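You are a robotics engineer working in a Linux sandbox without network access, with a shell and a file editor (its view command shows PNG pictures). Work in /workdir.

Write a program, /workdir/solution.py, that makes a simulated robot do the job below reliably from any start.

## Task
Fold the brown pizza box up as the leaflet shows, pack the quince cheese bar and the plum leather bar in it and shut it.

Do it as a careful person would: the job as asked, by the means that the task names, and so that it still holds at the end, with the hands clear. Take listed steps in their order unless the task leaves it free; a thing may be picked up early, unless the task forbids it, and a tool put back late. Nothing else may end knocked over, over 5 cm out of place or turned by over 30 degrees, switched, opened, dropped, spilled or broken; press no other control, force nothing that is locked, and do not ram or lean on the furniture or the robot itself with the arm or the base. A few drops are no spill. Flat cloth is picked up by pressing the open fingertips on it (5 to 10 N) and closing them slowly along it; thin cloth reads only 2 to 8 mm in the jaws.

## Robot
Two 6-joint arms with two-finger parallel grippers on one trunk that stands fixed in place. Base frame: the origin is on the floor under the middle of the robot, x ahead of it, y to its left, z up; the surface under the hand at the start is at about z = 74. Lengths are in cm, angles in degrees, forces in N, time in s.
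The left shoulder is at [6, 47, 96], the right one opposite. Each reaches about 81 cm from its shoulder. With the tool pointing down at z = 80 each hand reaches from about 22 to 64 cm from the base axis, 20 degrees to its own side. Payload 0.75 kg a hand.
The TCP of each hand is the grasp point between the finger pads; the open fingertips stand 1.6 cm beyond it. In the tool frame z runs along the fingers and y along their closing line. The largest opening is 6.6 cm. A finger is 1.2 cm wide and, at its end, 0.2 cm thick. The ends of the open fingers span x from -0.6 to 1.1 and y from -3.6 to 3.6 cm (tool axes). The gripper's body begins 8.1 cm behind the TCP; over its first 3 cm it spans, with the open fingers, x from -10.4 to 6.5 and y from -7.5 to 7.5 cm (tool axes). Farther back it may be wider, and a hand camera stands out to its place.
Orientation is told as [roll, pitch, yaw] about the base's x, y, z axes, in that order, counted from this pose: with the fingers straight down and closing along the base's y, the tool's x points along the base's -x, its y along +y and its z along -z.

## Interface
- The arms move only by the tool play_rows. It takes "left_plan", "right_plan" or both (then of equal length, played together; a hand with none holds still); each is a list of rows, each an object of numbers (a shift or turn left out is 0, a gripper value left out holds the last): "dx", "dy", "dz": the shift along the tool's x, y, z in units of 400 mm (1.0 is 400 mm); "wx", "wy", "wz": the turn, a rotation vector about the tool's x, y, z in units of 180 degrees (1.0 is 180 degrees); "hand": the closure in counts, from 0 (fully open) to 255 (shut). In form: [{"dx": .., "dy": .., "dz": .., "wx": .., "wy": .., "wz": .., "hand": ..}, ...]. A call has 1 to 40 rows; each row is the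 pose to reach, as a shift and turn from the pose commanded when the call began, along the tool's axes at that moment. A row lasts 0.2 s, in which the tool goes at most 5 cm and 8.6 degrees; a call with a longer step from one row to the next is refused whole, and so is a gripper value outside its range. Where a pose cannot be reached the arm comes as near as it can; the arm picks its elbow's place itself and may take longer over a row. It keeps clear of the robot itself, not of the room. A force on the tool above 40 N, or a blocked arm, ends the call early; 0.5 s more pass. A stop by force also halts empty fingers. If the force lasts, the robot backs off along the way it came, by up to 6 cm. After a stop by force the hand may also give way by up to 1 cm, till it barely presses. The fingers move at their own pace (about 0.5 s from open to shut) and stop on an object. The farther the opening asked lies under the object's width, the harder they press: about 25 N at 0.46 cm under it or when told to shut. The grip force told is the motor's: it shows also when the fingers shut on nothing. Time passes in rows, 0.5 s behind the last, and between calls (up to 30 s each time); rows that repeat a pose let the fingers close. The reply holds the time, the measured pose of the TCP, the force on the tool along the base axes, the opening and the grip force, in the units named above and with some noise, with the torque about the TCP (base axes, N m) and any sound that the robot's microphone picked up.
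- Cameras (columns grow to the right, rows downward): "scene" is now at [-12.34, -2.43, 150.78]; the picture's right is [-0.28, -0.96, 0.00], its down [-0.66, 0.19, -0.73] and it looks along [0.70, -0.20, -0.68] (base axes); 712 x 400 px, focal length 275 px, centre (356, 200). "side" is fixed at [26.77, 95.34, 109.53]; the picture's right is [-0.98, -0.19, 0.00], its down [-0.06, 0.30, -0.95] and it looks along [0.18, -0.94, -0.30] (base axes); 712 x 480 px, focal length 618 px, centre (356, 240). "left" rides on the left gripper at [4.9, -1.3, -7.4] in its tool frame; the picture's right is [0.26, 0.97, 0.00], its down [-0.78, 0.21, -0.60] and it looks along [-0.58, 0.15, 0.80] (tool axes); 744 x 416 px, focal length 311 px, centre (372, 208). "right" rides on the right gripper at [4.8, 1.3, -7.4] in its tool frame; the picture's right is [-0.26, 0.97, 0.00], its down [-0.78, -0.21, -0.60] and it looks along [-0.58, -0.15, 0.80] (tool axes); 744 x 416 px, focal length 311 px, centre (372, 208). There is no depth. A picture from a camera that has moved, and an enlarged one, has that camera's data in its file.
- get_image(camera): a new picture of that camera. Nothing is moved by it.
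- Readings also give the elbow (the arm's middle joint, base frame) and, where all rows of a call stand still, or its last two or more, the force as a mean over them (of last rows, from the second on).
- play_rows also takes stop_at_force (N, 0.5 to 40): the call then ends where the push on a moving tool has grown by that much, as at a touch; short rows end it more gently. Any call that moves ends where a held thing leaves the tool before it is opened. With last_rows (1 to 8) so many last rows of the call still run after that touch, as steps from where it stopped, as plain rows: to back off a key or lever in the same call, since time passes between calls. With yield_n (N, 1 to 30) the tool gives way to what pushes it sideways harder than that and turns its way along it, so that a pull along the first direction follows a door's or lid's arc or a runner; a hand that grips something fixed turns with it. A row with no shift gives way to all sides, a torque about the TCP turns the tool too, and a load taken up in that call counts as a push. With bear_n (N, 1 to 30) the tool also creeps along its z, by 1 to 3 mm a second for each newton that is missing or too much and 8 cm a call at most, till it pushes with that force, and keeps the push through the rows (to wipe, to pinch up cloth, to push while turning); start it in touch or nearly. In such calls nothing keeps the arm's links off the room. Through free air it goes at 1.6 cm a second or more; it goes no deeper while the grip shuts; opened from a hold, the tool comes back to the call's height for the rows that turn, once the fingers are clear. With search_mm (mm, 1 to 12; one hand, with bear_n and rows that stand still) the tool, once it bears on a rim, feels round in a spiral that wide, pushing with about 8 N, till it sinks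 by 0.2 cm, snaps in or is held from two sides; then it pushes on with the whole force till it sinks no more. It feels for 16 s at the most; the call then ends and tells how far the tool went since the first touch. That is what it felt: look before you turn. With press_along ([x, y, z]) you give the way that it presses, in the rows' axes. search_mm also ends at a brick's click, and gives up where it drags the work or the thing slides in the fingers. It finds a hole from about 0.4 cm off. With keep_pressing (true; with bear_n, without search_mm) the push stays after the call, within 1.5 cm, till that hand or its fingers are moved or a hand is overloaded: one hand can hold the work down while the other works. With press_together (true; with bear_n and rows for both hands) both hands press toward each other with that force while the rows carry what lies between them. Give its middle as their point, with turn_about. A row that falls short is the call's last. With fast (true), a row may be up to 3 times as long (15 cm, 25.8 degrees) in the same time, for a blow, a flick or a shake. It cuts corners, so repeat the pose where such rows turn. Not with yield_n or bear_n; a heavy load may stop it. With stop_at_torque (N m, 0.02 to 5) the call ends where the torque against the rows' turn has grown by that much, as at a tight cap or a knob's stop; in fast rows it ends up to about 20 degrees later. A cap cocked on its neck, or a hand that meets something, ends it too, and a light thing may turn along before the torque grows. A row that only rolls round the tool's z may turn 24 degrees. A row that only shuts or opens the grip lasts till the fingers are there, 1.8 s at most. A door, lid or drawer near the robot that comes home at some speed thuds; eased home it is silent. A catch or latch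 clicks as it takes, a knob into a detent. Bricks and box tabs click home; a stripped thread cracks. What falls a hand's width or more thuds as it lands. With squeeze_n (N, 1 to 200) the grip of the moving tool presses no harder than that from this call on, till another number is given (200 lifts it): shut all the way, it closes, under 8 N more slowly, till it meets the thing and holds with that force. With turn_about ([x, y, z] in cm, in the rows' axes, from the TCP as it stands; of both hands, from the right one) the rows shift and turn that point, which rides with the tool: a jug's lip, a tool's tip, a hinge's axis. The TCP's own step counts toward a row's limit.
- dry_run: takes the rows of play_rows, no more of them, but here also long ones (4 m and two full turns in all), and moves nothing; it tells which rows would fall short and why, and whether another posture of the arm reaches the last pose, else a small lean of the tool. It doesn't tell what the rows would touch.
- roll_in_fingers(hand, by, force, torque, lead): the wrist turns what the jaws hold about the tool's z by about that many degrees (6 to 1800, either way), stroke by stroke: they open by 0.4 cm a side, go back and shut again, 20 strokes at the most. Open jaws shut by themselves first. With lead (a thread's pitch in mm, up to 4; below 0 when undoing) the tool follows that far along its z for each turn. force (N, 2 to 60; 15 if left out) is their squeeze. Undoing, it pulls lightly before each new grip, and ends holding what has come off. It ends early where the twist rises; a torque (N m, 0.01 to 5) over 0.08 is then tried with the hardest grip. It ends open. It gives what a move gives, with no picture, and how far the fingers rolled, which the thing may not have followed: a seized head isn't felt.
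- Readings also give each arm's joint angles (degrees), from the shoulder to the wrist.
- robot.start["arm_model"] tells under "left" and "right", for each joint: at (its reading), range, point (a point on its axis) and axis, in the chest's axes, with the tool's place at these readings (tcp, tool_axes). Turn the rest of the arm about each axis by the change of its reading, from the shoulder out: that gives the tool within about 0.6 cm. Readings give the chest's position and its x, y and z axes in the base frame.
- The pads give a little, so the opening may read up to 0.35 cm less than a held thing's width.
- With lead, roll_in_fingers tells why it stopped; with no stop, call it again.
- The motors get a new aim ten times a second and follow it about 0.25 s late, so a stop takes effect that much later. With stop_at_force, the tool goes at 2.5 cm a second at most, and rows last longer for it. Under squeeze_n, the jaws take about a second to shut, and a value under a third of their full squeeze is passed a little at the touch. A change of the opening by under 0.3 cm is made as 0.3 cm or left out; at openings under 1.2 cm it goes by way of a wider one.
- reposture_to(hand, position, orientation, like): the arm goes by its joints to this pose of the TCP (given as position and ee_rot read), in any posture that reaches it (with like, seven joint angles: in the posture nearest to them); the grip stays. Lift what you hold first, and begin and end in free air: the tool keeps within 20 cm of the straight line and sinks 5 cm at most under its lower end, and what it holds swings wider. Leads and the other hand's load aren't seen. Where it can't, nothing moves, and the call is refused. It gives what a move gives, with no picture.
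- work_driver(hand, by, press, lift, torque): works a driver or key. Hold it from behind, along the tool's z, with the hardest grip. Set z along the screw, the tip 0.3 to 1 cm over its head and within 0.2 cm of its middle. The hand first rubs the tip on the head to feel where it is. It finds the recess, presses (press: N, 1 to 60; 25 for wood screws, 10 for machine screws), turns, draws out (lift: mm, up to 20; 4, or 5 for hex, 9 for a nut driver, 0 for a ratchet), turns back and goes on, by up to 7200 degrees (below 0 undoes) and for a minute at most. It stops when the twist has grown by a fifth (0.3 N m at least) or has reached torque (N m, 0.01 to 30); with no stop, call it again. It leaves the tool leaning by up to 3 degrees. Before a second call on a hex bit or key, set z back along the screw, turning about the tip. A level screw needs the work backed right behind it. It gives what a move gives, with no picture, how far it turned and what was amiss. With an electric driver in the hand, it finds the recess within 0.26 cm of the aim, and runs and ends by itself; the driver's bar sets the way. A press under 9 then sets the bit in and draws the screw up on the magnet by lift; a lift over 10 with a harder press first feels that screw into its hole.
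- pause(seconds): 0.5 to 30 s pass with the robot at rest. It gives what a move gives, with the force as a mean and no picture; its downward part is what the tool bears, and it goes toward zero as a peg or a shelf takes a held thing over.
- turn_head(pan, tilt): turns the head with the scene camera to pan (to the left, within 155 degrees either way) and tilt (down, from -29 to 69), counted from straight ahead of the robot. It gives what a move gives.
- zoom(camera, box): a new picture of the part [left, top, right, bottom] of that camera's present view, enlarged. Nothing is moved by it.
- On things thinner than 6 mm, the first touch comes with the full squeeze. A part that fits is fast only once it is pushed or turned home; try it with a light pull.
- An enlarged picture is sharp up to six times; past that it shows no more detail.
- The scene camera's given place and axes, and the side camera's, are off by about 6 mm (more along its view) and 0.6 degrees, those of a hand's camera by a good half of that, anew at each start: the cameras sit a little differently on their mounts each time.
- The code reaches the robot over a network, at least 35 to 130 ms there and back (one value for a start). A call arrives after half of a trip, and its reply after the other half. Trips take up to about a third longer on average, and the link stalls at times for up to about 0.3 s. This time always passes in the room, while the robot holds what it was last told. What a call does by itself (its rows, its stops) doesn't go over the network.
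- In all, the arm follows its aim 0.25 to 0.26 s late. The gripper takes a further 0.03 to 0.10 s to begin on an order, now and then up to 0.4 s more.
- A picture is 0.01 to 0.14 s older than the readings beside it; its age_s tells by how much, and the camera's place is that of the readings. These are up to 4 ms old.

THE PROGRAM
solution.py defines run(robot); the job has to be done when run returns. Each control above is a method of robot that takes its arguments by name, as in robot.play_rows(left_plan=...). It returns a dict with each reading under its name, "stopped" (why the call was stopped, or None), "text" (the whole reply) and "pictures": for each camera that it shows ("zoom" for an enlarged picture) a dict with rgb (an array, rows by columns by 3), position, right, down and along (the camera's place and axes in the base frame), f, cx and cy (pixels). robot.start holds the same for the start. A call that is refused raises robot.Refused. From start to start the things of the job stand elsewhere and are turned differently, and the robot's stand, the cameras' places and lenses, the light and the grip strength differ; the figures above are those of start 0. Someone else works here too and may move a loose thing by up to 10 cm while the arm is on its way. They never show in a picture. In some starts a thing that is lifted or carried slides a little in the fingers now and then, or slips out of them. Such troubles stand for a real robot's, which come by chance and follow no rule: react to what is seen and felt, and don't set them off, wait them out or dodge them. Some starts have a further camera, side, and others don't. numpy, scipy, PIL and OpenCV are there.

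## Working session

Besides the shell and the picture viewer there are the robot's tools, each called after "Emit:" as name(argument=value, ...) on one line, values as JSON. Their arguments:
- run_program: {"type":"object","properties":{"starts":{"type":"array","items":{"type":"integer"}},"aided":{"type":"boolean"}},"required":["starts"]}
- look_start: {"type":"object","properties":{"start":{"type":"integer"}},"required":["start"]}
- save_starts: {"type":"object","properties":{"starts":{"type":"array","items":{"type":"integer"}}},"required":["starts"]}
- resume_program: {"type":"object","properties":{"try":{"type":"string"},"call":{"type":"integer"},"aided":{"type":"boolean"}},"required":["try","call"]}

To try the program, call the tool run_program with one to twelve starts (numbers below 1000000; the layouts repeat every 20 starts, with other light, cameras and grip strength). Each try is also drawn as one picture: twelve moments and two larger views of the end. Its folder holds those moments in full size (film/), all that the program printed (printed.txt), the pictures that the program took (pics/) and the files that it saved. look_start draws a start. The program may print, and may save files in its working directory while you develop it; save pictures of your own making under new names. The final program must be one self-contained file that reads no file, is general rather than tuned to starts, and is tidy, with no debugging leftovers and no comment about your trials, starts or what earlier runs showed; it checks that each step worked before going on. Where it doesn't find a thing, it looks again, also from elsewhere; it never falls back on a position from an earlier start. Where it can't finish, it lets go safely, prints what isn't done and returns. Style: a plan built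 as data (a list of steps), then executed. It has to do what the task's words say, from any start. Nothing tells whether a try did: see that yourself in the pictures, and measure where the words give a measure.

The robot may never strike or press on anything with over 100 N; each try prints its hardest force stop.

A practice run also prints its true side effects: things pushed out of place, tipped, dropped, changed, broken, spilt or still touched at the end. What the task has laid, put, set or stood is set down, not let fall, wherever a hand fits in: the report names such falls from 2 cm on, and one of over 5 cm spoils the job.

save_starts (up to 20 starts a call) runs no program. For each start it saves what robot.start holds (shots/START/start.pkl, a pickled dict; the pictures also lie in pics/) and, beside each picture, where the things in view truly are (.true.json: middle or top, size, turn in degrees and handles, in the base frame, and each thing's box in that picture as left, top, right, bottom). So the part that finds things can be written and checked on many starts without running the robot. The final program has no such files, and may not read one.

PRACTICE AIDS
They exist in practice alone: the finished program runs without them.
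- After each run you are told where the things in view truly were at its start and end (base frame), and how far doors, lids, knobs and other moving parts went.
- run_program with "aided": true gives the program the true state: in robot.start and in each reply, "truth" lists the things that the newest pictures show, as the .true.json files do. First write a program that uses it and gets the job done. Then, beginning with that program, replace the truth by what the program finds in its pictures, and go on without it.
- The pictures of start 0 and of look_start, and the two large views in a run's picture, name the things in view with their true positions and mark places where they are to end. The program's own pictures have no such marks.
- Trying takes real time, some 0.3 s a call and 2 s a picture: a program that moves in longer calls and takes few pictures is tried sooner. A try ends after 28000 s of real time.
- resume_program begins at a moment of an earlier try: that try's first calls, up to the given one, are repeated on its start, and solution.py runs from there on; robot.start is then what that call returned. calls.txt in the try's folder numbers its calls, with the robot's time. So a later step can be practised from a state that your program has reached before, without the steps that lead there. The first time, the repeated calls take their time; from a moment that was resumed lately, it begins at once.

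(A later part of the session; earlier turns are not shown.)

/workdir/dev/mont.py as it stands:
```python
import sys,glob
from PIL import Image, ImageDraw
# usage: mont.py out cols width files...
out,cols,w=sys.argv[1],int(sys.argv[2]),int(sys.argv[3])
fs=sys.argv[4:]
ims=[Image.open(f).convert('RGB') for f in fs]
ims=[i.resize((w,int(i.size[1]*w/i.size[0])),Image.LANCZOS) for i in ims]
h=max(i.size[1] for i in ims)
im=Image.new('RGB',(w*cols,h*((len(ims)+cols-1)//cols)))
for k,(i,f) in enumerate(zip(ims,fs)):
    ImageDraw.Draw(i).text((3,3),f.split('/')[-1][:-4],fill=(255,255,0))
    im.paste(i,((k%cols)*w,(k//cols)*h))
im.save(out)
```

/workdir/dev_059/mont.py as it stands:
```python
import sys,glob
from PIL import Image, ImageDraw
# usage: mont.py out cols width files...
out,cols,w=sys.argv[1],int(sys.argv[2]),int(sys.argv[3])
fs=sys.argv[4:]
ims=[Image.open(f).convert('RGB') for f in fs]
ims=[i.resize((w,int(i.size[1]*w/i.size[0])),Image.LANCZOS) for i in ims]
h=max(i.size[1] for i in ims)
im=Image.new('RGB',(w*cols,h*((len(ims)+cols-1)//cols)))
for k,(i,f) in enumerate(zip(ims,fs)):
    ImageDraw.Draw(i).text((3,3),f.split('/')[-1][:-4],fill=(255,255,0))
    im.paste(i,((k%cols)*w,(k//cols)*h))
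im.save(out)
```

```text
truly, parts that move: brown pizza box left side turns from 90 (shut) to 0 (open) degrees: -0 at the start, -0 to -0 on the way, -0 at the end; brown pizza box left back ear turns from 90 (shut) to 0 (open) degrees: 0 at the start, 0 to 0 on the way, 0 at the end; brown pizza box left front ear turns from 90 (shut) to 0 (open) degrees: -0 at the start, -0 to -0 on the way, -0 at the end; brown pizza box back wall turns from 90 (shut) to 0 (open) degrees: -0 at the start, -0 to -0 on the way, -0 at the end; brown pizza box front wall turns from 90 (shut) to 0 (open) degrees: -0 at the start, -0 to -0 on the way, -0 at the end; brown pizza box wall top turns from 90 (shut) to 0 (open) degrees: -0 at the start, -0 to -0 on the way, -0 at the end; brown pizza box right side turns from 90 (shut) to 0 (open) degrees: -0 at the start, -0 to -0 on the way, -0 at the end; brown pizza box inner wall turns from 90 (shut) to 0 (open) degrees: -0 at the start, -0 to -0 on the way, -0 at the end
Could not measure the arms against it at this go: the hands' pictures do not agree
Could not measure the arms against it at this go: the hands' pictures do not agree
Could not measure the arms against it at this go: the hands' pictures do not agree
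Not done: measure the arms against it; fold the far side up; fold the near side up; turn the back ears in; lift the end of the inner wall; turn the front ears in; roll the front wall over the ears and lock its tabs; fold the back wall up; fold the near wing; fold the far wing; fold the flap; pack the quince cheese bar; pack the plum leather bar beside it; shut the lid

start 143: the program ran to its end; ended at 1194 s after 611 calls; force stops 0; side effects: none; picture: runs/112_start143/film.png
truly, at the start (base frame, cm): brown pizza box middle [32.0, 10.5, 74.1], turned -17.0 degrees; quince cheese bar middle [27.5, -15.1, 74.8], turned -73.0 degrees; brown pizza box inside top [32.0, 10.7, 74.3], turned -17.0 degrees; plum leather bar middle [37.1, -25.4, 74.8], turned -176.0 degrees; brown pizza box inner wall middle [26.7, -6.7, 74.1], turned to -0.0 degrees (shut 90.0, open 0.0); brown pizza box right front ear middle [39.2, -3.5, 74.1], turned to -0.0 degrees (shut 90.0, open 0.0); brown pizza box wall top middle [27.6, -3.7, 74.1], turned to -0.0 degrees (shut 90.0, open 0.0); brown pizza box left side middle [21.4, 13.7, 74.1], turned to -0.0 degrees (shut 90.0, open 0.0); brown pizza box front wall middle [28.6, -0.6, 74.1], turned to -0.0 degrees (shut 90.0, open 0.0); brown pizza box left front ear middle [18.1, 3.0, 74.1], turned to -0.0 degrees (shut 90.0, open 0.0); brown pizza box back wall middle [35.4, 21.6, 74.1], turned to -0.0 degrees (shut 90.0, open 0.0); brown pizza box right side middle [42.6, 7.3, 74.1], turned to -0.0 degrees (shut 90.0, open 0.0); brown pizza box left back ear middle [24.7, 24.5, 74.1], turned to 0.0 degrees (shut 90.0, open 0.0); brown pizza box right back ear middle [45.8, 18.0, 74.1], turned to 0.0 degrees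 (shut 90.0, open 0.0); brown pizza box lid middle [38.6, 32.1, 74.1], turned to 0.0 degrees (shut 90.0, open 0.0); pizza box leaflet middle [61.9, 8.3, 87.3], turned -87.0 degrees
truly, at the end (base frame, cm): brown pizza box middle [36.0, -12.4, 74.1], turned 4.0 degrees; quince cheese bar middle [39.1, -12.3, 75.1], turned -176.0 degrees; brown pizza box inside top [36.0, -12.2, 74.3], turned 4.0 degrees; plum leather bar middle [33.2, -12.4, 75.1], turned -173.0 degrees; brown pizza box wall top middle [36.6, -20.7, 80.0], turned to 80.5 degrees (shut 90.0, open 0.0); brown pizza box left front ear middle [31.4, -21.1, 77.1], turned to 89.6 degrees (shut 90.0, open 0.0); brown pizza box front wall middle [36.7, -21.1, 77.1], turned to 89.6 degrees (shut 90.0, open 0.0); brown pizza box inner wall middle [36.6, -20.4, 77.2], turned to 98.7 degrees (shut 90.0, open 0.0); brown pizza box lid flap middle [36.6, -19.9, 77.5], turned to 87.7 degrees (shut 90.0, open 0.0); brown pizza box right front ear middle [41.8, -20.3, 77.1], turned to 89.6 degrees (shut 90.0, open 0.0); brown pizza box lid middle [36.0, -11.7, 79.9], turned to 92.2 degrees (shut 90.0, open 0.0); brown pizza box left lid wing middle [28.4, -12.6, 77.7], turned to 93.2 degrees (shut 90.0, open 0.0); brown pizza box left side middle [27.9, -13.0, 77.1], turned to 89.6 degrees (shut 90.0, open 0.0); brown pizza box right lid wing middle [43.5, -11.5, 77.7], turned to 93.7 degrees (shut 90.0, open 0.0); brown pizza box right side middle [44.2, -11.8, 77.1], turned to 89.6 degrees (shut 90.0, open 0.0); brown pizza box left back ear middle [30.2, -4.6, 77.1], turned to 91.2 degrees (shut 90.0, open 0.0)
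truly, parts that move: brown pizza box inner wall turns from 90 (shut) to 0 (open) degrees: -0 at the start, -0 to 106.3 on the way, 98.7 at the end; brown pizza box right front ear turns from 90 (shut) to 0 (open) degrees: -0 at the start, -43 to 172 on the way, 89.6 at the end; brown pizza box wall top turns from 90 (shut) to 0 (open) degrees: -0 at the start, -0.3 to 87.6 on the way, 80.5 at the end; brown pizza box left side turns from 90 (shut) to 0 (open) degrees: -0 at the start, -0 to 150.3 on the way, 89.6 at the end; brown pizza box front wall turns from 90 (shut) to 0 (open) degrees: -0 at the start, -1.5 to 90.4 on the way, 89.6 at the end; brown pizza box left front ear turns from 90 (shut) to 0 (open) degrees: -0 at the start, -30.5 to 172 on the way, 89.6 at the end; brown pizza box back wall turns from 90 (shut) to 0 (open) degrees: -0 at the start, -2.5 to 90.4 on the way, 88 at the end; brown pizza box right side turns from 90 (shut) to 0 (open) degrees: -0 at the start, -0 to 153.6 on the way, 89.6 at the end
The box is folded, packed and shut.

start 148: the program ran to its end; ended at 1196 s after 618 calls; force stops 0; side effects: none; picture: runs/112_start148/film.png
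truly, at the start (base frame, cm): brown pizza box middle [26.9, 13.7, 74.1], turned 16.0 degrees; quince cheese bar middle [39.1, -27.9, 74.8], turned 62.0 degrees; brown pizza box inside top [26.8, 13.9, 74.3], turned 16.0 degrees; plum leather bar middle [40.9, -17.2, 74.8], turned -83.0 degrees; brown pizza box inner wall middle [31.7, -3.6, 74.1], turned to -0.0 degrees (shut 90.0, open 0.0); brown pizza box front wall middle [30.0, 2.6, 74.1], turned to -0.0 degrees (shut 90.0, open 0.0); brown pizza box wall top middle [30.9, -0.5, 74.1], turned to -0.0 degrees (shut 90.0, open 0.0); brown pizza box left front ear middle [19.3, -0.1, 74.1], turned to -0.0 degrees (shut 90.0, open 0.0); brown pizza box left side middle [16.2, 10.8, 74.1], turned to -0.0 degrees (shut 90.0, open 0.0); brown pizza box right front ear middle [40.5, 5.9, 74.1], turned to -0.0 degrees (shut 90.0, open 0.0); brown pizza box right side middle [37.5, 16.7, 74.1], turned to -0.0 degrees (shut 90.0, open 0.0); brown pizza box back wall middle [23.8, 24.9, 74.1], turned to -0.0 degrees (shut 90.0, open 0.0); brown pizza box left back ear middle [13.2, 21.6, 74.1], turned to 0.0 degrees (shut 90.0, open 0.0); brown pizza box right back ear middle [34.5, 27.6, 74.1], turned to 0.0 degrees (shut 90.0, open 0.0); brown pizza box lid middle [20.8, 35.5, 74.1], turned to 0.0 degrees (shut 90.0, open 0.0)
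truly, at the end (base frame, cm): brown pizza box middle [35.2, -12.5, 74.1], turned 4.0 degrees; quince cheese bar middle [38.2, -12.4, 75.1], turned 3.0 degrees; brown pizza box inside top [35.2, -12.3, 74.3], turned 4.0 degrees; plum leather bar middle [32.4, -12.7, 75.1], turned 6.0 degrees; brown pizza box wall top middle [35.8, -20.8, 80.0], turned to 82.6 degrees (shut 90.0, open 0.0); brown pizza box left front ear middle [30.6, -21.2, 77.1], turned to 89.6 degrees (shut 90.0, open 0.0); brown pizza box front wall middle [35.8, -21.1, 77.1], turned to 89.6 degrees (shut 90.0, open 0.0); brown pizza box lid flap middle [35.8, -20.0, 77.6], turned to 88.0 degrees (shut 90.0, open 0.0); brown pizza box inner wall middle [35.8, -20.4, 77.2], turned to 96.6 degrees (shut 90.0, open 0.0); brown pizza box right front ear middle [41.0, -20.4, 77.1], turned to 89.6 degrees (shut 90.0, open 0.0); brown pizza box lid middle [35.1, -11.8, 80.0], turned to 91.8 degrees (shut 90.0, open 0.0); brown pizza box left lid wing middle [27.8, -12.7, 77.7], turned to 97.5 degrees (shut 90.0, open 0.0); brown pizza box left side middle [27.0, -13.1, 77.1], turned to 89.6 degrees (shut 90.0, open 0.0); brown pizza box right lid wing middle [42.6, -11.5, 77.7], turned to 94.9 degrees (shut 90.0, open 0.0); brown pizza box right side middle [43.3, -11.8, 77.1], turned to 89.6 degrees (shut 90.0, open 0.0); brown pizza box left back ear middle [29.3, -4.6, 77.1], turned to 91.0 degrees (shut 90.0, open 0.0)
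truly, parts that move: brown pizza box inner wall turns from 90 (shut) to 0 (open) degrees: -0 at the start, -0 to 108.2 on the way, 96.6 at the end; brown pizza box front wall turns from 90 (shut) to 0 (open) degrees: -0 at the start, -1.5 to 90.4 on the way, 89.6 at the end; brown pizza box wall top turns from 90 (shut) to 0 (open) degrees: -0 at the start, -0.3 to 97 on the way, 82.6 at the end; brown pizza box left front ear turns from 90 (shut) to 0 (open) degrees: -0 at the start, -30.9 to 172 on the way, 89.6 at the end; brown pizza box left side turns from 90 (shut) to 0 (open) degrees: -0 at the start, -0 to 150.3 on the way, 89.6 at the end; brown pizza box right front ear turns from 90 (shut) to 0 (open) degrees: -0 at the start, -40.9 to 172 on the way, 89.6 at the end; brown pizza box right side turns from 90 (shut) to 0 (open) degrees: -0 at the start, -0 to 152.9 on the way, 89.6 at the end; brown pizza box back wall turns from 90 (shut) to 0 (open) degrees: -0 at the start, -2.5 to 90.5 on the way, 87.9 at the end
The box is folded, packed and shut.

start 149: the program ran to its end; ended at 1196 s after 639 calls; force stops 2, the hardest at 40 N; side effects: none; picture: runs/112_start149/film.png
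truly, at the start (base frame, cm): brown pizza box middle [30.3, 10.4, 74.1], turned -27.0 degrees; quince cheese bar middle [61.7, -12.6, 74.8], turned -15.0 degrees; brown pizza box inside top [30.4, 10.5, 74.3], turned -27.0 degrees; plum leather bar middle [28.6, -20.2, 74.8], turned 46.0 degrees; brown pizza box right front ear middle [35.1, -4.7, 74.1], turned to -0.0 degrees (shut 90.0, open 0.0); brown pizza box inner wall middle [22.2, -5.7, 74.1], turned to -0.0 degrees (shut 90.0, open 0.0); brown pizza box wall top middle [23.7, -2.8, 74.1], turned to -0.0 degrees (shut 90.0, open 0.0); brown pizza box front wall middle [25.1, 0.0, 74.1], turned to -0.0 degrees (shut 90.0, open 0.0); brown pizza box right side middle [40.2, 5.4, 74.1], turned to -0.0 degrees (shut 90.0, open 0.0); brown pizza box back wall middle [35.6, 20.7, 74.1], turned to -0.0 degrees (shut 90.0, open 0.0); brown pizza box right back ear middle [45.3, 15.4, 74.1], turned to 0.0 degrees (shut 90.0, open 0.0); brown pizza box left side middle [20.5, 15.4, 74.1], turned to -0.0 degrees (shut 90.0, open 0.0); brown pizza box left back ear middle [25.6, 25.4, 74.1], turned to 0.0 degrees (shut 90.0, open 0.0); brown pizza box left front ear middle [15.4, 5.3, 74.1], turned to -0.0 degrees (shut 90.0, open 0.0); brown pizza box lid middle [40.5, 30.6, 74.1], turned to 0.0 degrees (shut 90.0, open 0.0); brown pizza box right lid wing middle [49.6, 26.4, 74.1], turned to 0.0 degrees (shut 90.0, open 0.0)
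truly, at the end (base frame, cm): brown pizza box middle [34.6, -13.1, 74.1], turned 3.0 degrees; quince cheese bar middle [37.6, -12.6, 75.1], turned -175.0 degrees; brown pizza box inside top [34.6, -13.0, 74.3], turned 3.0 degrees; plum leather bar middle [31.9, -13.1, 75.1], turned -177.0 degrees; brown pizza box wall top middle [35.1, -21.5, 80.0], turned to 81.0 degrees (shut 90.0, open 0.0); brown pizza box left front ear middle [29.9, -21.8, 77.1], turned to 89.6 degrees (shut 90.0, open 0.0); brown pizza box front wall middle [35.1, -21.8, 77.1], turned to 89.6 degrees (shut 90.0, open 0.0); brown pizza box inner wall middle [35.1, -21.1, 77.2], turned to 98.2 degrees (shut 90.0, open 0.0); brown pizza box lid flap middle [35.0, -20.7, 77.3], turned to 87.1 degrees (shut 90.0, open 0.0); brown pizza box right front ear middle [40.3, -21.2, 77.1], turned to 89.6 degrees (shut 90.0, open 0.0); brown pizza box lid middle [34.6, -12.4, 79.8], turned to 92.8 degrees (shut 90.0, open 0.0); brown pizza box left lid wing middle [27.0, -13.2, 77.6], turned to 91.7 degrees (shut 90.0, open 0.0); brown pizza box left side middle [26.5, -13.6, 77.1], turned to 89.6 degrees (shut 90.0, open 0.0); brown pizza box right lid wing middle [42.1, -12.4, 77.6], turned to 95.1 degrees (shut 90.0, open 0.0); brown pizza box right side middle [42.8, -12.7, 77.1], turned to 89.6 degrees (shut 90.0, open 0.0); brown pizza box left back ear middle [29.0, -5.1, 77.1], turned to 89.7 degrees (shut 90.0, open 0.0)
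truly, parts that move: brown pizza box right front ear turns from 90 (shut) to 0 (open) degrees: -0 at the start, -45.1 to 172 on the way, 89.6 at the end; brown pizza box inner wall turns from 90 (shut) to 0 (open) degrees: -0 at the start, -0 to 109.2 on the way, 98.2 at the end; brown pizza box wall top turns from 90 (shut) to 0 (open) degrees: -0 at the start, -0.3 to 97.8 on the way, 81 at the end; brown pizza box front wall turns from 90 (shut) to 0 (open) degrees: -0 at the start, -1.9 to 90.5 on the way, 89.6 at the end; brown pizza box right side turns from 90 (shut) to 0 (open) degrees: -0 at the start, -0 to 154.3 on the way, 89.6 at the end; brown pizza box back wall turns from 90 (shut) to 0 (open) degrees: -0 at the start, -2.4 to 90.5 on the way, 87.9 at the end; brown pizza box right back ear turns from 90 (shut) to 0 (open) degrees: 0 at the start, -45.4 to 172 on the way, 91.5 at the end; brown pizza box left side turns from 90 (shut) to 0 (open) degrees: -0 at the start, -0 to 150.3 on the way, 89.6 at the end
The box is folded, packed and shut.

start 151: the program ran to its end; ended at 1277 s after 690 calls; force stops 1, the hardest at 40 N; side effects: none; picture: runs/112_start151/film.png
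truly, at the start (base frame, cm): brown pizza box middle [37.1, 17.1, 74.1], turned 18.0 degrees; quince cheese bar middle [40.9, -15.6, 74.8], turned -92.0 degrees; brown pizza box inside top [37.1, 17.2, 74.3], turned 18.0 degrees; plum leather bar middle [51.7, -4.3, 74.8], turned 145.0 degrees; brown pizza box back wall middle [33.6, 28.1, 74.1], turned to -0.0 degrees (shut 90.0, open 0.0); brown pizza box right side middle [47.7, 20.4, 74.1], turned to -0.0 degrees (shut 90.0, open 0.0); brown pizza box left side middle [26.6, 13.7, 74.1], turned to -0.0 degrees (shut 90.0, open 0.0); brown pizza box right back ear middle [44.2, 31.2, 74.1], turned to 0.0 degrees (shut 90.0, open 0.0); brown pizza box left back ear middle [23.2, 24.5, 74.1], turned to 0.0 degrees (shut 90.0, open 0.0); brown pizza box front wall middle [40.6, 6.1, 74.1], turned to -0.0 degrees (shut 90.0, open 0.0); brown pizza box right front ear middle [51.1, 9.7, 74.1], turned to -0.0 degrees (shut 90.0, open 0.0); brown pizza box wall top middle [41.6, 3.0, 74.1], turned to -0.0 degrees (shut 90.0, open 0.0); brown pizza box left front ear middle [30.0, 3.0, 74.1], turned to -0.0 degrees (shut 90.0, open 0.0); brown pizza box lid middle [30.3, 38.6, 74.1], turned to 0.0 degrees (shut 90.0, open 0.0); brown pizza box inner wall middle [42.6, -0.1, 74.1], turned to -0.0 degrees (shut 90.0, open 0.0); brown pizza box right lid wing middle [39.6, 42.0, 74.1], turned to 0.0 degrees (shut 90.0, open 0.0)
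truly, at the end (base frame, cm): brown pizza box middle [35.9, -12.0, 74.1], turned 5.0 degrees; quince cheese bar middle [39.1, -11.5, 75.1], turned 8.0 degrees; brown pizza box inside top [35.9, -11.9, 74.3], turned 5.0 degrees; plum leather bar middle [32.9, -12.3, 75.1], turned -174.0 degrees; brown pizza box wall top middle [36.6, -20.3, 80.0], turned to 83.3 degrees (shut 90.0, open 0.0); brown pizza box left front ear middle [31.4, -20.8, 77.1], turned to 89.6 degrees (shut 90.0, open 0.0); brown pizza box front wall middle [36.7, -20.7, 77.1], turned to 89.6 degrees (shut 90.0, open 0.0); brown pizza box inner wall middle [36.6, -20.0, 77.2], turned to 95.9 degrees (shut 90.0, open 0.0); brown pizza box lid flap middle [36.6, -19.5, 77.5], turned to 87.8 degrees (shut 90.0, open 0.0); brown pizza box right front ear middle [41.8, -19.9, 77.1], turned to 89.6 degrees (shut 90.0, open 0.0); brown pizza box lid middle [35.9, -11.3, 80.0], turned to 92.0 degrees (shut 90.0, open 0.0); brown pizza box left lid wing middle [28.5, -12.3, 77.7], turned to 97.8 degrees (shut 90.0, open 0.0); brown pizza box left side middle [27.8, -12.7, 77.1], turned to 89.6 degrees (shut 90.0, open 0.0); brown pizza box right lid wing middle [43.4, -11.0, 77.7], turned to 94.8 degrees (shut 90.0, open 0.0); brown pizza box right side middle [44.1, -11.3, 77.1], turned to 89.6 degrees (shut 90.0, open 0.0); brown pizza box left back ear middle [30.0, -4.2, 77.1], turned to 90.9 degrees (shut 90.0, open 0.0)
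truly, parts that move: brown pizza box back wall turns from 90 (shut) to 0 (open) degrees: -0 at the start, -2.4 to 90.4 on the way, 87.9 at the end; brown pizza box right side turns from 90 (shut) to 0 (open) degrees: -0 at the start, -0 to 152.2 on the way, 89.6 at the end; brown pizza box left side turns from 90 (shut) to 0 (open) degrees: -0 at the start, -0 to 150 on the way, 89.6 at the end; brown pizza box right back ear turns from 90 (shut) to 0 (open) degrees: 0 at the start, -39.8 to 172 on the way, 90.6 at the end; brown pizza box left back ear turns from 90 (shut) to 0 (open) degrees: 0 at the start, -29.9 to 172 on the way, 90.9 at the end; brown pizza box front wall turns from 90 (shut) to 0 (open) degrees: -0 at the start, -1.9 to 90.4 on the way, 89.6 at the end; brown pizza box right front ear turns from 90 (shut) to 0 (open) degrees: -0 at the start, -39.5 to 172 on the way, 89.6 at the end; brown pizza box wall top turns from 90 (shut) to 0 (open) degrees: -0 at the start, -0.3 to 97.1 on the way, 83.3 at the end
Could not fold the far side up at this go: stopped (left hand): the held thing left the tool; the commanded pose is now the measured one
The box is folded, packed and shut.

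start 152: the program ran to its end; ended at 1198 s after 637 calls; force stops 1, the hardest at 40 N; side effects: none; picture: runs/112_start152/film.png
truly, at the start (base frame, cm): brown pizza box middle [36.0, 9.9, 74.1], turned -25.0 degrees; quince cheese bar middle [43.2, -14.2, 74.8], turned 40.0 degrees; brown pizza box inside top [36.0, 10.1, 74.3], turned -25.0 degrees; plum leather bar middle [56.2, -13.2, 74.8], turned 14.0 degrees; brown pizza box inner wall middle [28.3, -6.3, 74.1], turned to -0.0 degrees (shut 90.0, open 0.0); brown pizza box wall top middle [29.6, -3.5, 74.1], turned to -0.0 degrees (shut 90.0, open 0.0); brown pizza box right front ear middle [41.1, -5.0, 74.1], turned to -0.0 degrees (shut 90.0, open 0.0); brown pizza box left side middle [26.0, 14.7, 74.1], turned to -0.0 degrees (shut 90.0, open 0.0); brown pizza box front wall middle [31.0, -0.5, 74.1], turned to -0.0 degrees (shut 90.0, open 0.0); brown pizza box back wall middle [40.9, 20.4, 74.1], turned to -0.0 degrees (shut 90.0, open 0.0); brown pizza box left back ear middle [30.8, 24.8, 74.1], turned to 0.0 degrees (shut 90.0, open 0.0); brown pizza box left front ear middle [21.2, 4.5, 74.1], turned to -0.0 degrees (shut 90.0, open 0.0); brown pizza box right side middle [46.0, 5.2, 74.1], turned to -0.0 degrees (shut 90.0, open 0.0); brown pizza box right back ear middle [50.8, 15.4, 74.1], turned to 0.0 degrees (shut 90.0, open 0.0); brown pizza box lid middle [45.6, 30.4, 74.1], turned to 0.0 degrees (shut 90.0, open 0.0); brown pizza box left lid wing middle [36.8, 35.0, 74.1], turned to 0.0 degrees (shut 90.0, open 0.0)
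truly, at the end (base frame, cm): brown pizza box middle [35.7, -12.7, 74.1], turned 3.0 degrees; quince cheese bar middle [38.9, -12.6, 75.1], turned 7.0 degrees; brown pizza box inside top [35.7, -12.5, 74.3], turned 3.0 degrees; plum leather bar middle [32.9, -13.1, 75.1], turned 2.0 degrees; brown pizza box wall top middle [36.1, -21.0, 80.0], turned to 84.3 degrees (shut 90.0, open 0.0); brown pizza box left front ear middle [30.8, -21.3, 77.1], turned to 89.6 degrees (shut 90.0, open 0.0); brown pizza box front wall middle [36.1, -21.4, 77.1], turned to 89.5 degrees (shut 90.0, open 0.0); brown pizza box inner wall middle [36.0, -20.7, 77.2], turned to 94.9 degrees (shut 90.0, open 0.0); brown pizza box lid flap middle [36.0, -20.2, 77.4], turned to 87.5 degrees (shut 90.0, open 0.0); brown pizza box right front ear middle [41.3, -20.8, 77.1], turned to 89.6 degrees (shut 90.0, open 0.0); brown pizza box lid middle [35.6, -12.0, 79.9], turned to 92.4 degrees (shut 90.0, open 0.0); brown pizza box left lid wing middle [28.1, -12.7, 77.6], turned to 92.9 degrees (shut 90.0, open 0.0); brown pizza box left side middle [27.5, -13.1, 77.1], turned to 89.6 degrees (shut 90.0, open 0.0); brown pizza box right lid wing middle [43.1, -12.0, 77.7], turned to 95.4 degrees (shut 90.0, open 0.0); brown pizza box right side middle [43.8, -12.3, 77.1], turned to 89.5 degrees (shut 90.0, open 0.0); brown pizza box left back ear middle [30.1, -4.6, 77.1], turned to 90.2 degrees (shut 90.0, open 0.0)
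truly, parts that move: brown pizza box inner wall turns from 90 (shut) to 0 (open) degrees: -0 at the start, -0.1 to 101.6 on the way, 94.9 at the end; brown pizza box wall top turns from 90 (shut) to 0 (open) degrees: -0 at the start, -0.3 to 97.1 on the way, 84.3 at the end; brown pizza box right front ear turns from 90 (shut) to 0 (open) degrees: -0 at the start, -44.8 to 172 on the way, 89.6 at the end; brown pizza box left side turns from 90 (shut) to 0 (open) degrees: -0 at the start, -0 to 150.4 on the way, 89.6 at the end; brown pizza box front wall turns from 90 (shut) to 0 (open) degrees: -0 at the start, -2.2 to 90.7 on the way, 89.5 at the end; brown pizza box back wall turns from 90 (shut) to 0 (open) degrees: -0 at the start, -2.4 to 90.5 on the way, 87.9 at the end; brown pizza box left back ear turns from 90 (shut) to 0 (open) degrees: 0 at the start, -30.5 to 172 on the way, 90.2 at the end; brown pizza box left front ear turns from 90 (shut) to 0 (open) degrees: -0 at the start, -30.3 to 172 on the way, 89.6 at the end
Could not fold the far side up at this go: stopped (left hand): the held thing left the tool; the commanded pose is now the measured one
The box is folded, packed and shut.

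start 153: the program ran to its end; ended at 1824 s after 1078 calls; force stops 1, the hardest at 40 N; side effects: none; picture: runs/112_start153/film.png
truly, at the start (base frame, cm): brown pizza box middle [46.0, 1.3, 74.1], turned -4.0 degrees; quince cheese bar middle [31.7, -21.9, 74.8], turned 4.0 degrees; brown pizza box inside top [46.0, 1.5, 74.3], turned -4.0 degrees; plum leather bar middle [54.9, -30.7, 74.8], turned 13.0 degrees; brown pizza box left side middle [35.0, 2.0, 74.1], turned to -0.0 degrees (shut 90.0, open 0.0); brown pizza box inner wall middle [44.8, -16.7, 74.1], turned to -0.0 degrees (shut 90.0, open 0.0); brown pizza box left back ear middle [35.7, 13.2, 74.1], turned to 0.0 degrees (shut 90.0, open 0.0); brown pizza box left front ear middle [34.2, -9.2, 74.1], turned to -0.0 degrees (shut 90.0, open 0.0); brown pizza box wall top middle [45.0, -13.5, 74.1], turned to -0.0 degrees (shut 90.0, open 0.0); brown pizza box front wall middle [45.3, -10.3, 74.1], turned to -0.0 degrees (shut 90.0, open 0.0); brown pizza box back wall middle [46.7, 12.8, 74.1], turned to -0.0 degrees (shut 90.0, open 0.0); brown pizza box left lid wing middle [37.5, 24.9, 74.1], turned to 0.0 degrees (shut 90.0, open 0.0); brown pizza box right front ear middle [56.3, -10.7, 74.1], turned to -0.0 degrees (shut 90.0, open 0.0); brown pizza box lid middle [47.5, 23.9, 74.1], turned to 0.0 degrees (shut 90.0, open 0.0); brown pizza box right side middle [57.0, 0.6, 74.1], turned to -0.0 degrees (shut 90.0, open 0.0); brown pizza box right back ear middle [57.8, 11.8, 74.1], turned to 0.0 degrees (shut 90.0, open 0.0)
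truly, at the end (base frame, cm): brown pizza box middle [34.6, -12.9, 74.1], turned 2.0 degrees; quince cheese bar middle [37.5, -12.5, 75.1], turned 6.0 degrees; brown pizza box inside top [34.6, -12.7, 74.3], turned 2.0 degrees; plum leather bar middle [31.8, -12.4, 75.1], turned 2.0 degrees; brown pizza box wall top middle [34.9, -21.2, 80.0], turned to 82.2 degrees (shut 90.0, open 0.0); brown pizza box left front ear middle [29.7, -21.4, 77.1], turned to 89.6 degrees (shut 90.0, open 0.0); brown pizza box front wall middle [35.0, -21.5, 77.1], turned to 89.6 degrees (shut 90.0, open 0.0); brown pizza box inner wall middle [34.9, -20.8, 77.2], turned to 97.0 degrees (shut 90.0, open 0.0); brown pizza box lid flap middle [34.9, -20.4, 77.5], turned to 87.9 degrees (shut 90.0, open 0.0); brown pizza box right front ear middle [40.2, -21.0, 77.1], turned to 89.6 degrees (shut 90.0, open 0.0); brown pizza box lid middle [34.6, -12.2, 80.0], turned to 91.9 degrees (shut 90.0, open 0.0); brown pizza box left lid wing middle [27.0, -12.8, 77.7], turned to 91.9 degrees (shut 90.0, open 0.0); brown pizza box left side middle [26.4, -13.2, 77.1], turned to 89.6 degrees (shut 90.0, open 0.0); brown pizza box right lid wing middle [42.1, -12.2, 77.7], turned to 95.4 degrees (shut 90.0, open 0.0); brown pizza box right side middle [42.7, -12.5, 77.1], turned to 89.6 degrees (shut 90.0, open 0.0); brown pizza box left back ear middle [29.0, -4.8, 77.1], turned to 91.3 degrees (shut 90.0, open 0.0)
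truly, parts that move: brown pizza box left side turns from 90 (shut) to 0 (open) degrees: -0 at the start, -0 to 150.3 on the way, 89.6 at the end; brown pizza box inner wall turns from 90 (shut) to 0 (open) degrees: -0 at the start, -0 to 107.7 on the way, 97 at the end; brown pizza box left back ear turns from 90 (shut) to 0 (open) degrees: 0 at the start, -30.4 to 172 on the way, 91.3 at the end; brown pizza box left front ear turns from 90 (shut) to 0 (open) degrees: -0 at the start, -30.2 to 172 on the way, 89.6 at the end; brown pizza box wall top turns from 90 (shut) to 0 (open) degrees: -0 at the start, -0.3 to 97 on the way, 82.2 at the end; brown pizza box front wall turns from 90 (shut) to 0 (open) degrees: -0 at the start, -3 to 90.4 on the way, 89.6 at the end; brown pizza box back wall turns from 90 (shut) to 0 (open) degrees: -0 at the start, -2.8 to 90.5 on the way, 88 at the end; brown pizza box left lid wing turns from 90 (shut) to 0 (open) degrees: 0 at the start, 0 to 172 on the way, 91.9 at the end
The box is folded, packed and shut.

start 154: the program ran to its end; ended at 1125 s after 585 calls; force stops 2, the hardest at 40 N; side effects: none; picture: runs/112_start154/film.png
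truly, at the start (base frame, cm): brown pizza box middle [39.4, 14.0, 74.1], turned 30.0 degrees; quince cheese bar middle [35.9, -14.3, 74.8], turned -106.0 degrees; brown pizza box inside top [39.4, 14.1, 74.3], turned 30.0 degrees; plum leather bar middle [52.2, -21.8, 74.8], turned 103.0 degrees; brown pizza box left side middle [29.9, 8.4, 74.1], turned to -0.0 degrees (shut 90.0, open 0.0); brown pizza box left front ear middle [35.6, -1.3, 74.1], turned to -0.0 degrees (shut 90.0, open 0.0); brown pizza box left back ear middle [24.2, 18.1, 74.1], turned to 0.0 degrees (shut 90.0, open 0.0); brown pizza box back wall middle [33.6, 24.0, 74.1], turned to -0.0 degrees (shut 90.0, open 0.0); brown pizza box front wall middle [45.3, 4.0, 74.1], turned to -0.0 degrees (shut 90.0, open 0.0); brown pizza box wall top middle [46.9, 1.2, 74.1], turned to -0.0 degrees (shut 90.0, open 0.0); brown pizza box right side middle [49.0, 19.6, 74.1], turned to -0.0 degrees (shut 90.0, open 0.0); brown pizza box inner wall middle [48.5, -1.6, 74.1], turned to -0.0 degrees (shut 90.0, open 0.0); brown pizza box right back ear middle [43.3, 29.3, 74.1], turned to 0.0 degrees (shut 90.0, open 0.0); brown pizza box right front ear middle [54.7, 9.8, 74.1], turned to -0.0 degrees (shut 90.0, open 0.0); brown pizza box left lid wing middle [19.2, 28.8, 74.1], turned to 0.0 degrees (shut 90.0, open 0.0); brown pizza box lid middle [28.0, 33.5, 74.1], turned to 0.0 degrees (shut 90.0, open 0.0)
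truly, at the end (base frame, cm): brown pizza box middle [35.0, -12.6, 74.1], turned 5.0 degrees; quince cheese bar middle [38.1, -12.4, 75.1], turned -175.0 degrees; brown pizza box inside top [35.0, -12.5, 74.3], turned 5.0 degrees; plum leather bar middle [32.2, -12.6, 75.1], turned 5.0 degrees; brown pizza box wall top middle [35.8, -21.0, 80.0], turned to 83.0 degrees (shut 90.0, open 0.0); brown pizza box left front ear middle [30.6, -21.4, 77.1], turned to 89.6 degrees (shut 90.0, open 0.0); brown pizza box front wall middle [35.8, -21.3, 77.1], turned to 89.6 degrees (shut 90.0, open 0.0); brown pizza box inner wall middle [35.8, -20.6, 77.2], turned to 96.2 degrees (shut 90.0, open 0.0); brown pizza box lid flap middle [35.7, -20.1, 77.5], turned to 87.8 degrees (shut 90.0, open 0.0); brown pizza box right front ear middle [41.0, -20.5, 77.1], turned to 89.6 degrees (shut 90.0, open 0.0); brown pizza box lid middle [35.0, -11.9, 79.9], turned to 92.1 degrees (shut 90.0, open 0.0); brown pizza box left lid wing middle [27.7, -12.9, 77.7], turned to 98.4 degrees (shut 90.0, open 0.0); brown pizza box left side middle [26.9, -13.4, 77.1], turned to 89.6 degrees (shut 90.0, open 0.0); brown pizza box right lid wing middle [42.4, -11.6, 77.7], turned to 96.4 degrees (shut 90.0, open 0.0); brown pizza box right side middle [43.2, -11.9, 77.1], turned to 89.6 degrees (shut 90.0, open 0.0); brown pizza box left back ear middle [29.1, -4.9, 77.1], turned to 91.7 degrees (shut 90.0, open 0.0)
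truly, parts that move: brown pizza box left side turns from 90 (shut) to 0 (open) degrees: -0 at the start, -0 to 150 on the way, 89.6 at the end; brown pizza box left front ear turns from 90 (shut) to 0 (open) degrees: -0 at the start, -29.7 to 172 on the way, 89.6 at the end; brown pizza box left back ear turns from 90 (shut) to 0 (open) degrees: 0 at the start, -29.9 to 172 on the way, 91.7 at the end; brown pizza box back wall turns from 90 (shut) to 0 (open) degrees: -0 at the start, -2.4 to 90.5 on the way, 88 at the end; brown pizza box front wall turns from 90 (shut) to 0 (open) degrees: -0 at the start, -1.3 to 90.4 on the way, 89.6 at the end; brown pizza box wall top turns from 90 (shut) to 0 (open) degrees: -0 at the start, -0.3 to 96.8 on the way, 83 at the end; brown pizza box right side turns from 90 (shut) to 0 (open) degrees: -0 at the start, -0 to 153.8 on the way, 89.6 at the end; brown pizza box inner wall turns from 90 (shut) to 0 (open) degrees: -0 at the start, -0 to 108.6 on the way, 96.2 at the end
The box is folded, packed and shut.

start 157: the program ran to its end; ended at 1143 s after 606 calls; force stops 0; side effects: none; picture: runs/112_start157/film.png
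truly, at the start (base frame, cm): brown pizza box middle [30.2, 8.2, 74.1], turned 9.0 degrees; quince cheese bar middle [28.9, -15.8, 74.8], turned -88.0 degrees; brown pizza box inside top [30.2, 8.4, 74.3], turned 9.0 degrees; plum leather bar middle [44.4, -15.1, 74.8], turned 90.0 degrees; brown pizza box right side middle [41.1, 10.0, 74.1], turned to -0.0 degrees (shut 90.0, open 0.0); brown pizza box back wall middle [28.3, 19.6, 74.1], turned to -0.0 degrees (shut 90.0, open 0.0); brown pizza box right back ear middle [39.3, 21.1, 74.1], turned to 0.0 degrees (shut 90.0, open 0.0); brown pizza box left side middle [19.3, 6.4, 74.1], turned to -0.0 degrees (shut 90.0, open 0.0); brown pizza box front wall middle [32.0, -3.2, 74.1], turned to -0.0 degrees (shut 90.0, open 0.0); brown pizza box left back ear middle [17.5, 17.6, 74.1], turned to 0.0 degrees (shut 90.0, open 0.0); brown pizza box right front ear middle [42.9, -1.1, 74.1], turned to -0.0 degrees (shut 90.0, open 0.0); brown pizza box wall top middle [32.6, -6.4, 74.1], turned to -0.0 degrees (shut 90.0, open 0.0); brown pizza box lid middle [26.6, 30.5, 74.1], turned to 0.0 degrees (shut 90.0, open 0.0); brown pizza box right lid wing middle [36.3, 32.5, 74.1], turned to 0.0 degrees (shut 90.0, open 0.0); brown pizza box inner wall middle [33.1, -9.6, 74.1], turned to -0.0 degrees (shut 90.0, open 0.0); brown pizza box left front ear middle [21.1, -4.7, 74.1], turned to -0.0 degrees (shut 90.0, open 0.0)
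truly, at the end (base frame, cm): brown pizza box middle [34.8, -12.5, 74.1], turned 4.0 degrees; quince cheese bar middle [37.9, -12.3, 75.1], turned 6.0 degrees; brown pizza box inside top [34.8, -12.4, 74.3], turned 4.0 degrees; plum leather bar middle [32.0, -13.0, 75.1], turned 6.0 degrees; brown pizza box wall top middle [35.3, -20.9, 80.0], turned to 81.4 degrees (shut 90.0, open 0.0); brown pizza box left front ear middle [30.1, -21.2, 77.1], turned to 89.6 degrees (shut 90.0, open 0.0); brown pizza box front wall middle [35.4, -21.2, 77.1], turned to 89.6 degrees (shut 90.0, open 0.0); brown pizza box inner wall middle [35.3, -20.5, 77.2], turned to 97.8 degrees (shut 90.0, open 0.0); brown pizza box lid flap middle [35.3, -20.0, 77.4], turned to 87.5 degrees (shut 90.0, open 0.0); brown pizza box right front ear middle [40.6, -20.5, 77.1], turned to 89.6 degrees (shut 90.0, open 0.0); brown pizza box lid middle [34.7, -11.8, 79.9], turned to 92.4 degrees (shut 90.0, open 0.0); brown pizza box left lid wing middle [27.3, -12.7, 77.6], turned to 95.9 degrees (shut 90.0, open 0.0); brown pizza box left side middle [26.6, -13.1, 77.1], turned to 89.6 degrees (shut 90.0, open 0.0); brown pizza box right lid wing middle [42.4, -11.7, 77.6], turned to 91.9 degrees (shut 90.0, open 0.0); brown pizza box right side middle [42.9, -12.0, 77.1], turned to 89.6 degrees (shut 90.0, open 0.0); pizza box leaflet middle [63.3, 35.4, 87.3], turned -74.0 degrees
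truly, parts that move: brown pizza box right side turns from 90 (shut) to 0 (open) degrees: -0 at the start, -0 to 152.3 on the way, 89.6 at the end; brown pizza box back wall turns from 90 (shut) to 0 (open) degrees: -0 at the start, -2.4 to 90.5 on the way, 88 at the end; brown pizza box right back ear turns from 90 (shut) to 0 (open) degrees: 0 at the start, -39.2 to 172 on the way, 91.3 at the end; brown pizza box left side turns from 90 (shut) to 0 (open) degrees: -0 at the start, -0 to 150 on the way, 89.6 at the end; brown pizza box front wall turns from 90 (shut) to 0 (open) degrees: -0 at the start, -1.5 to 90.4 on the way, 89.6 at the end; brown pizza box left back ear turns from 90 (shut) to 0 (open) degrees: 0 at the start, -29.5 to 172 on the way, 91.4 at the end; brown pizza box right front ear turns from 90 (shut) to 0 (open) degrees: -0 at the start, -38.9 to 172 on the way, 89.6 at the end; brown pizza box wall top turns from 90 (shut) to 0 (open) degrees: -0 at the start, -0.3 to 97 on the way, 81.4 at the end
The box is folded, packed and shut.

start 159: the program ran to its end; ended at 1466 s after 781 calls; force stops 3, the hardest at 40 N; side effects: none; picture: runs/112_start159/film.png
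truly, at the start (base frame, cm): brown pizza box middle [37.9, 13.7, 74.1], turned 21.0 degrees; quince cheese bar middle [34.3, -14.8, 74.8], turned 27.0 degrees; brown pizza box inside top [37.9, 13.9, 74.3], turned 21.0 degrees; plum leather bar middle [51.9, -11.3, 74.8], turned 68.0 degrees; brown pizza box left front ear middle [31.7, -0.8, 74.1], turned to -0.0 degrees (shut 90.0, open 0.0); brown pizza box inner wall middle [44.4, -3.1, 74.1], turned to -0.0 degrees (shut 90.0, open 0.0); brown pizza box wall top middle [43.2, -0.1, 74.1], turned to -0.0 degrees (shut 90.0, open 0.0); brown pizza box back wall middle [33.8, 24.5, 74.1], turned to -0.0 degrees (shut 90.0, open 0.0); brown pizza box front wall middle [42.1, 2.9, 74.1], turned to -0.0 degrees (shut 90.0, open 0.0); brown pizza box right back ear middle [44.2, 28.2, 74.1], turned to 0.0 degrees (shut 90.0, open 0.0); brown pizza box left back ear middle [23.6, 20.2, 74.1], turned to 0.0 degrees (shut 90.0, open 0.0); brown pizza box right side middle [48.3, 17.7, 74.1], turned to -0.0 degrees (shut 90.0, open 0.0); brown pizza box left side middle [27.6, 9.7, 74.1], turned to -0.0 degrees (shut 90.0, open 0.0); brown pizza box lid middle [29.8, 34.8, 74.1], turned to -0.0 degrees (shut 90.0, open 0.0); brown pizza box right lid wing middle [39.0, 38.7, 74.1], turned to 0.0 degrees (shut 90.0, open 0.0); brown pizza box left lid wing middle [20.4, 31.6, 74.1], turned to 0.0 degrees (shut 90.0, open 0.0)
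truly, at the end (base frame, cm): brown pizza box middle [36.3, -14.1, 74.1], turned -4.0 degrees; quince cheese bar middle [39.1, -13.7, 75.1], turned -4.0 degrees; brown pizza box inside top [36.3, -14.0, 74.3], turned -4.0 degrees; plum leather bar middle [33.3, -14.2, 75.1], turned -3.0 degrees; brown pizza box wall top middle [35.7, -22.5, 80.0], turned to 78.5 degrees (shut 90.0, open 0.0); brown pizza box lid flap middle [35.8, -21.6, 80.0], turned to 93.7 degrees (shut 90.0, open 0.0); brown pizza box left front ear middle [30.5, -22.1, 77.1], turned to 89.6 degrees (shut 90.0, open 0.0); brown pizza box front wall middle [35.7, -22.8, 77.1], turned to 89.6 degrees (shut 90.0, open 0.0); brown pizza box inner wall middle [35.7, -22.1, 77.2], turned to 100.6 degrees (shut 90.0, open 0.0); brown pizza box right front ear middle [40.9, -22.8, 77.1], turned to 89.6 degrees (shut 90.0, open 0.0); brown pizza box left lid wing middle [26.4, -13.0, 81.4], turned to -3.2 degrees (shut 90.0, open 0.0); brown pizza box lid middle [36.3, -13.4, 81.2], turned to 83.4 degrees (shut 90.0, open 0.0); brown pizza box left side middle [28.1, -13.6, 77.1], turned to 89.2 degrees (shut 90.0, open 0.0); brown pizza box right lid wing middle [43.8, -14.5, 79.0], turned to 92.7 degrees (shut 90.0, open 0.0); brown pizza box right side middle [44.4, -14.7, 77.1], turned to 89.3 degrees (shut 90.0, open 0.0); brown pizza box left back ear middle [31.6, -5.6, 77.1], turned to 92.1 degrees (shut 90.0, open 0.0)
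truly, parts that move: brown pizza box left front ear turns from 90 (shut) to 0 (open) degrees: -0 at the start, -29 to 172 on the way, 89.6 at the end; brown pizza box inner wall turns from 90 (shut) to 0 (open) degrees: -0 at the start, -0 to 108.9 on the way, 100.6 at the end; brown pizza box wall top turns from 90 (shut) to 0 (open) degrees: -0 at the start, -0.3 to 97.1 on the way, 78.5 at the end; brown pizza box back wall turns from 90 (shut) to 0 (open) degrees: -0 at the start, -2.5 to 91.1 on the way, 87.9 at the end; brown pizza box front wall turns from 90 (shut) to 0 (open) degrees: -0 at the start, -1.8 to 90.4 on the way, 89.6 at the end; brown pizza box right back ear turns from 90 (shut) to 0 (open) degrees: 0 at the start, -43.7 to 172 on the way, 91.9 at the end; brown pizza box left back ear turns from 90 (shut) to 0 (open) degrees: 0 at the start, -29.2 to 172 on the way, 92.1 at the end; brown pizza box right side turns from 90 (shut) to 0 (open) degrees: -0 at the start, -0 to 153.7 on the way, 89.3 at the end
Could not move the bars out of the way at this go: the quince cheese bar is not between the fingers
Could not shut the lid at this go: stopped in row 3 (left hand): the force on the tool passed its limit at 40 N (the readings are from after the stop); the commanded pose is now the measured one
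Could not shut the lid at this go: stopped in row 6 (left hand): the force on the tool passed its limit at 40 N (the readings are from after the stop); the commanded pose is now the measured one
Not done: shut the lid
```

```bash
cd /workdir; md5sum solution.py tmp/final_c.py; ls runs/112_start142/pics | grep png | tr '\n' ' '; echo; ls runs/112_start159/pics | grep png | tail -62 | tr '\n' ' '
```

```text
658c4665d736e84b9709f02e34caa510  solution.py
658c4665d736e84b9709f02e34caa510  tmp/final_c.py
000_left.png 000_right.png 000_scene.png 000_side.png 004_scene.png 005_scene.png 006_scene.png 007_zoom.png 008_zoom.png 011_left.png 013_left.png 015_left.png 017_left.png 020_left.png 022_left.png 024_left.png 026_left.png 029_left.png 031_left.png 033_zoom.png 036_right.png 038_right.png 040_right.png 043_right.png 045_right.png 047_right.png 049_right.png 052_right.png 054_right.png 056_right.png 060_zoom.png 061_scene.png 062_zoom.png 063_zoom.png 066_left.png 068_left.png 070_left.png 072_left.png 075_left.png 077_left.png 079_left.png 082_left.png 084_left.png 087_left.png 090_zoom.png 093_right.png 095_right.png 097_right.png 100_right.png 102_right.png 104_right.png 106_right.png 109_right.png 111_right.png 113_right.png 117_zoom.png 118_scene.png 119_zoom.png 120_zoom.png 122_left.png 125_left.png 127_left.png 129_left.png 131_left.png 133_left.png 136_left.png 138_left.png 140_left.png 142_left.png 146_zoom.png 149_right.png 151_right.png 153_right.png 155_right.png 157_right.png 160_right.png 162_right.png 164_right.png 166_right.png 168_right.png 172_zoom.png 
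407_zoom.png 416_zoom.png 423_zoom.png 429_zoom.png 437_zoom.png 438_scene.png 442_zoom.png 446_zoom.png 455_zoom.png 463_zoom.png 467_zoom.png 471_zoom.png 480_zoom.png 487_zoom.png 492_zoom.png 497_zoom.png 511_zoom.png 517_zoom.png 529_zoom.png 530_scene.png 535_zoom.png 540_zoom.png 545_zoom.png 571_zoom.png 575_zoom.png 596_zoom.png 599_zoom.png 625_zoom.png 629_zoom.png 634_zoom.png 640_zoom.png 662_zoom.png 667_zoom.png 688_zoom.png 689_scene.png 692_right.png 693_zoom.png 700_zoom.png 701_scene.png 702_scene.png 706_right.png 707_zoom.png 714_zoom.png 715_scene.png 716_scene.png 723_zoom.png 735_zoom.png 746_zoom.png 747_zoom.png 752_zoom.png 758_zoom.png 762_zoom.png 773_zoom.png 784_zoom.png 795_zoom.png 804_zoom.png 806_zoom.png 816_zoom.png 825_zoom.png 828_zoom.png 836_zoom.png 838_zoom.png 
```

```bash
cd /workdir && P=runs/112_start159/pics && python3 dev/mont.py tmp/m159.png 4 480 $P/545_zoom.png $P/571_zoom.png $P/596_zoom.png $P/625_zoom.png $P/634_zoom.png $P/662_zoom.png $P/688_zoom.png $P/714_zoom.png $P/735_zoom.png $P/747_zoom.png $P/758_zoom.png $P/838_zoom.png; P=runs/112_start142/pics && python3 dev/mont.py tmp/m142.png 5 384 $P/006_scene.png $P/008_zoom.png $P/011_left.png $P/015_left.png $P/020_left.png $P/024_left.png $P/029_left.png $P/031_left.png $P/036_right.png $P/038_right.png $P/040_right.png $P/043_right.png $P/047_right.png $P/052_right.png $P/056_right.png
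```

```text
(no output)
```

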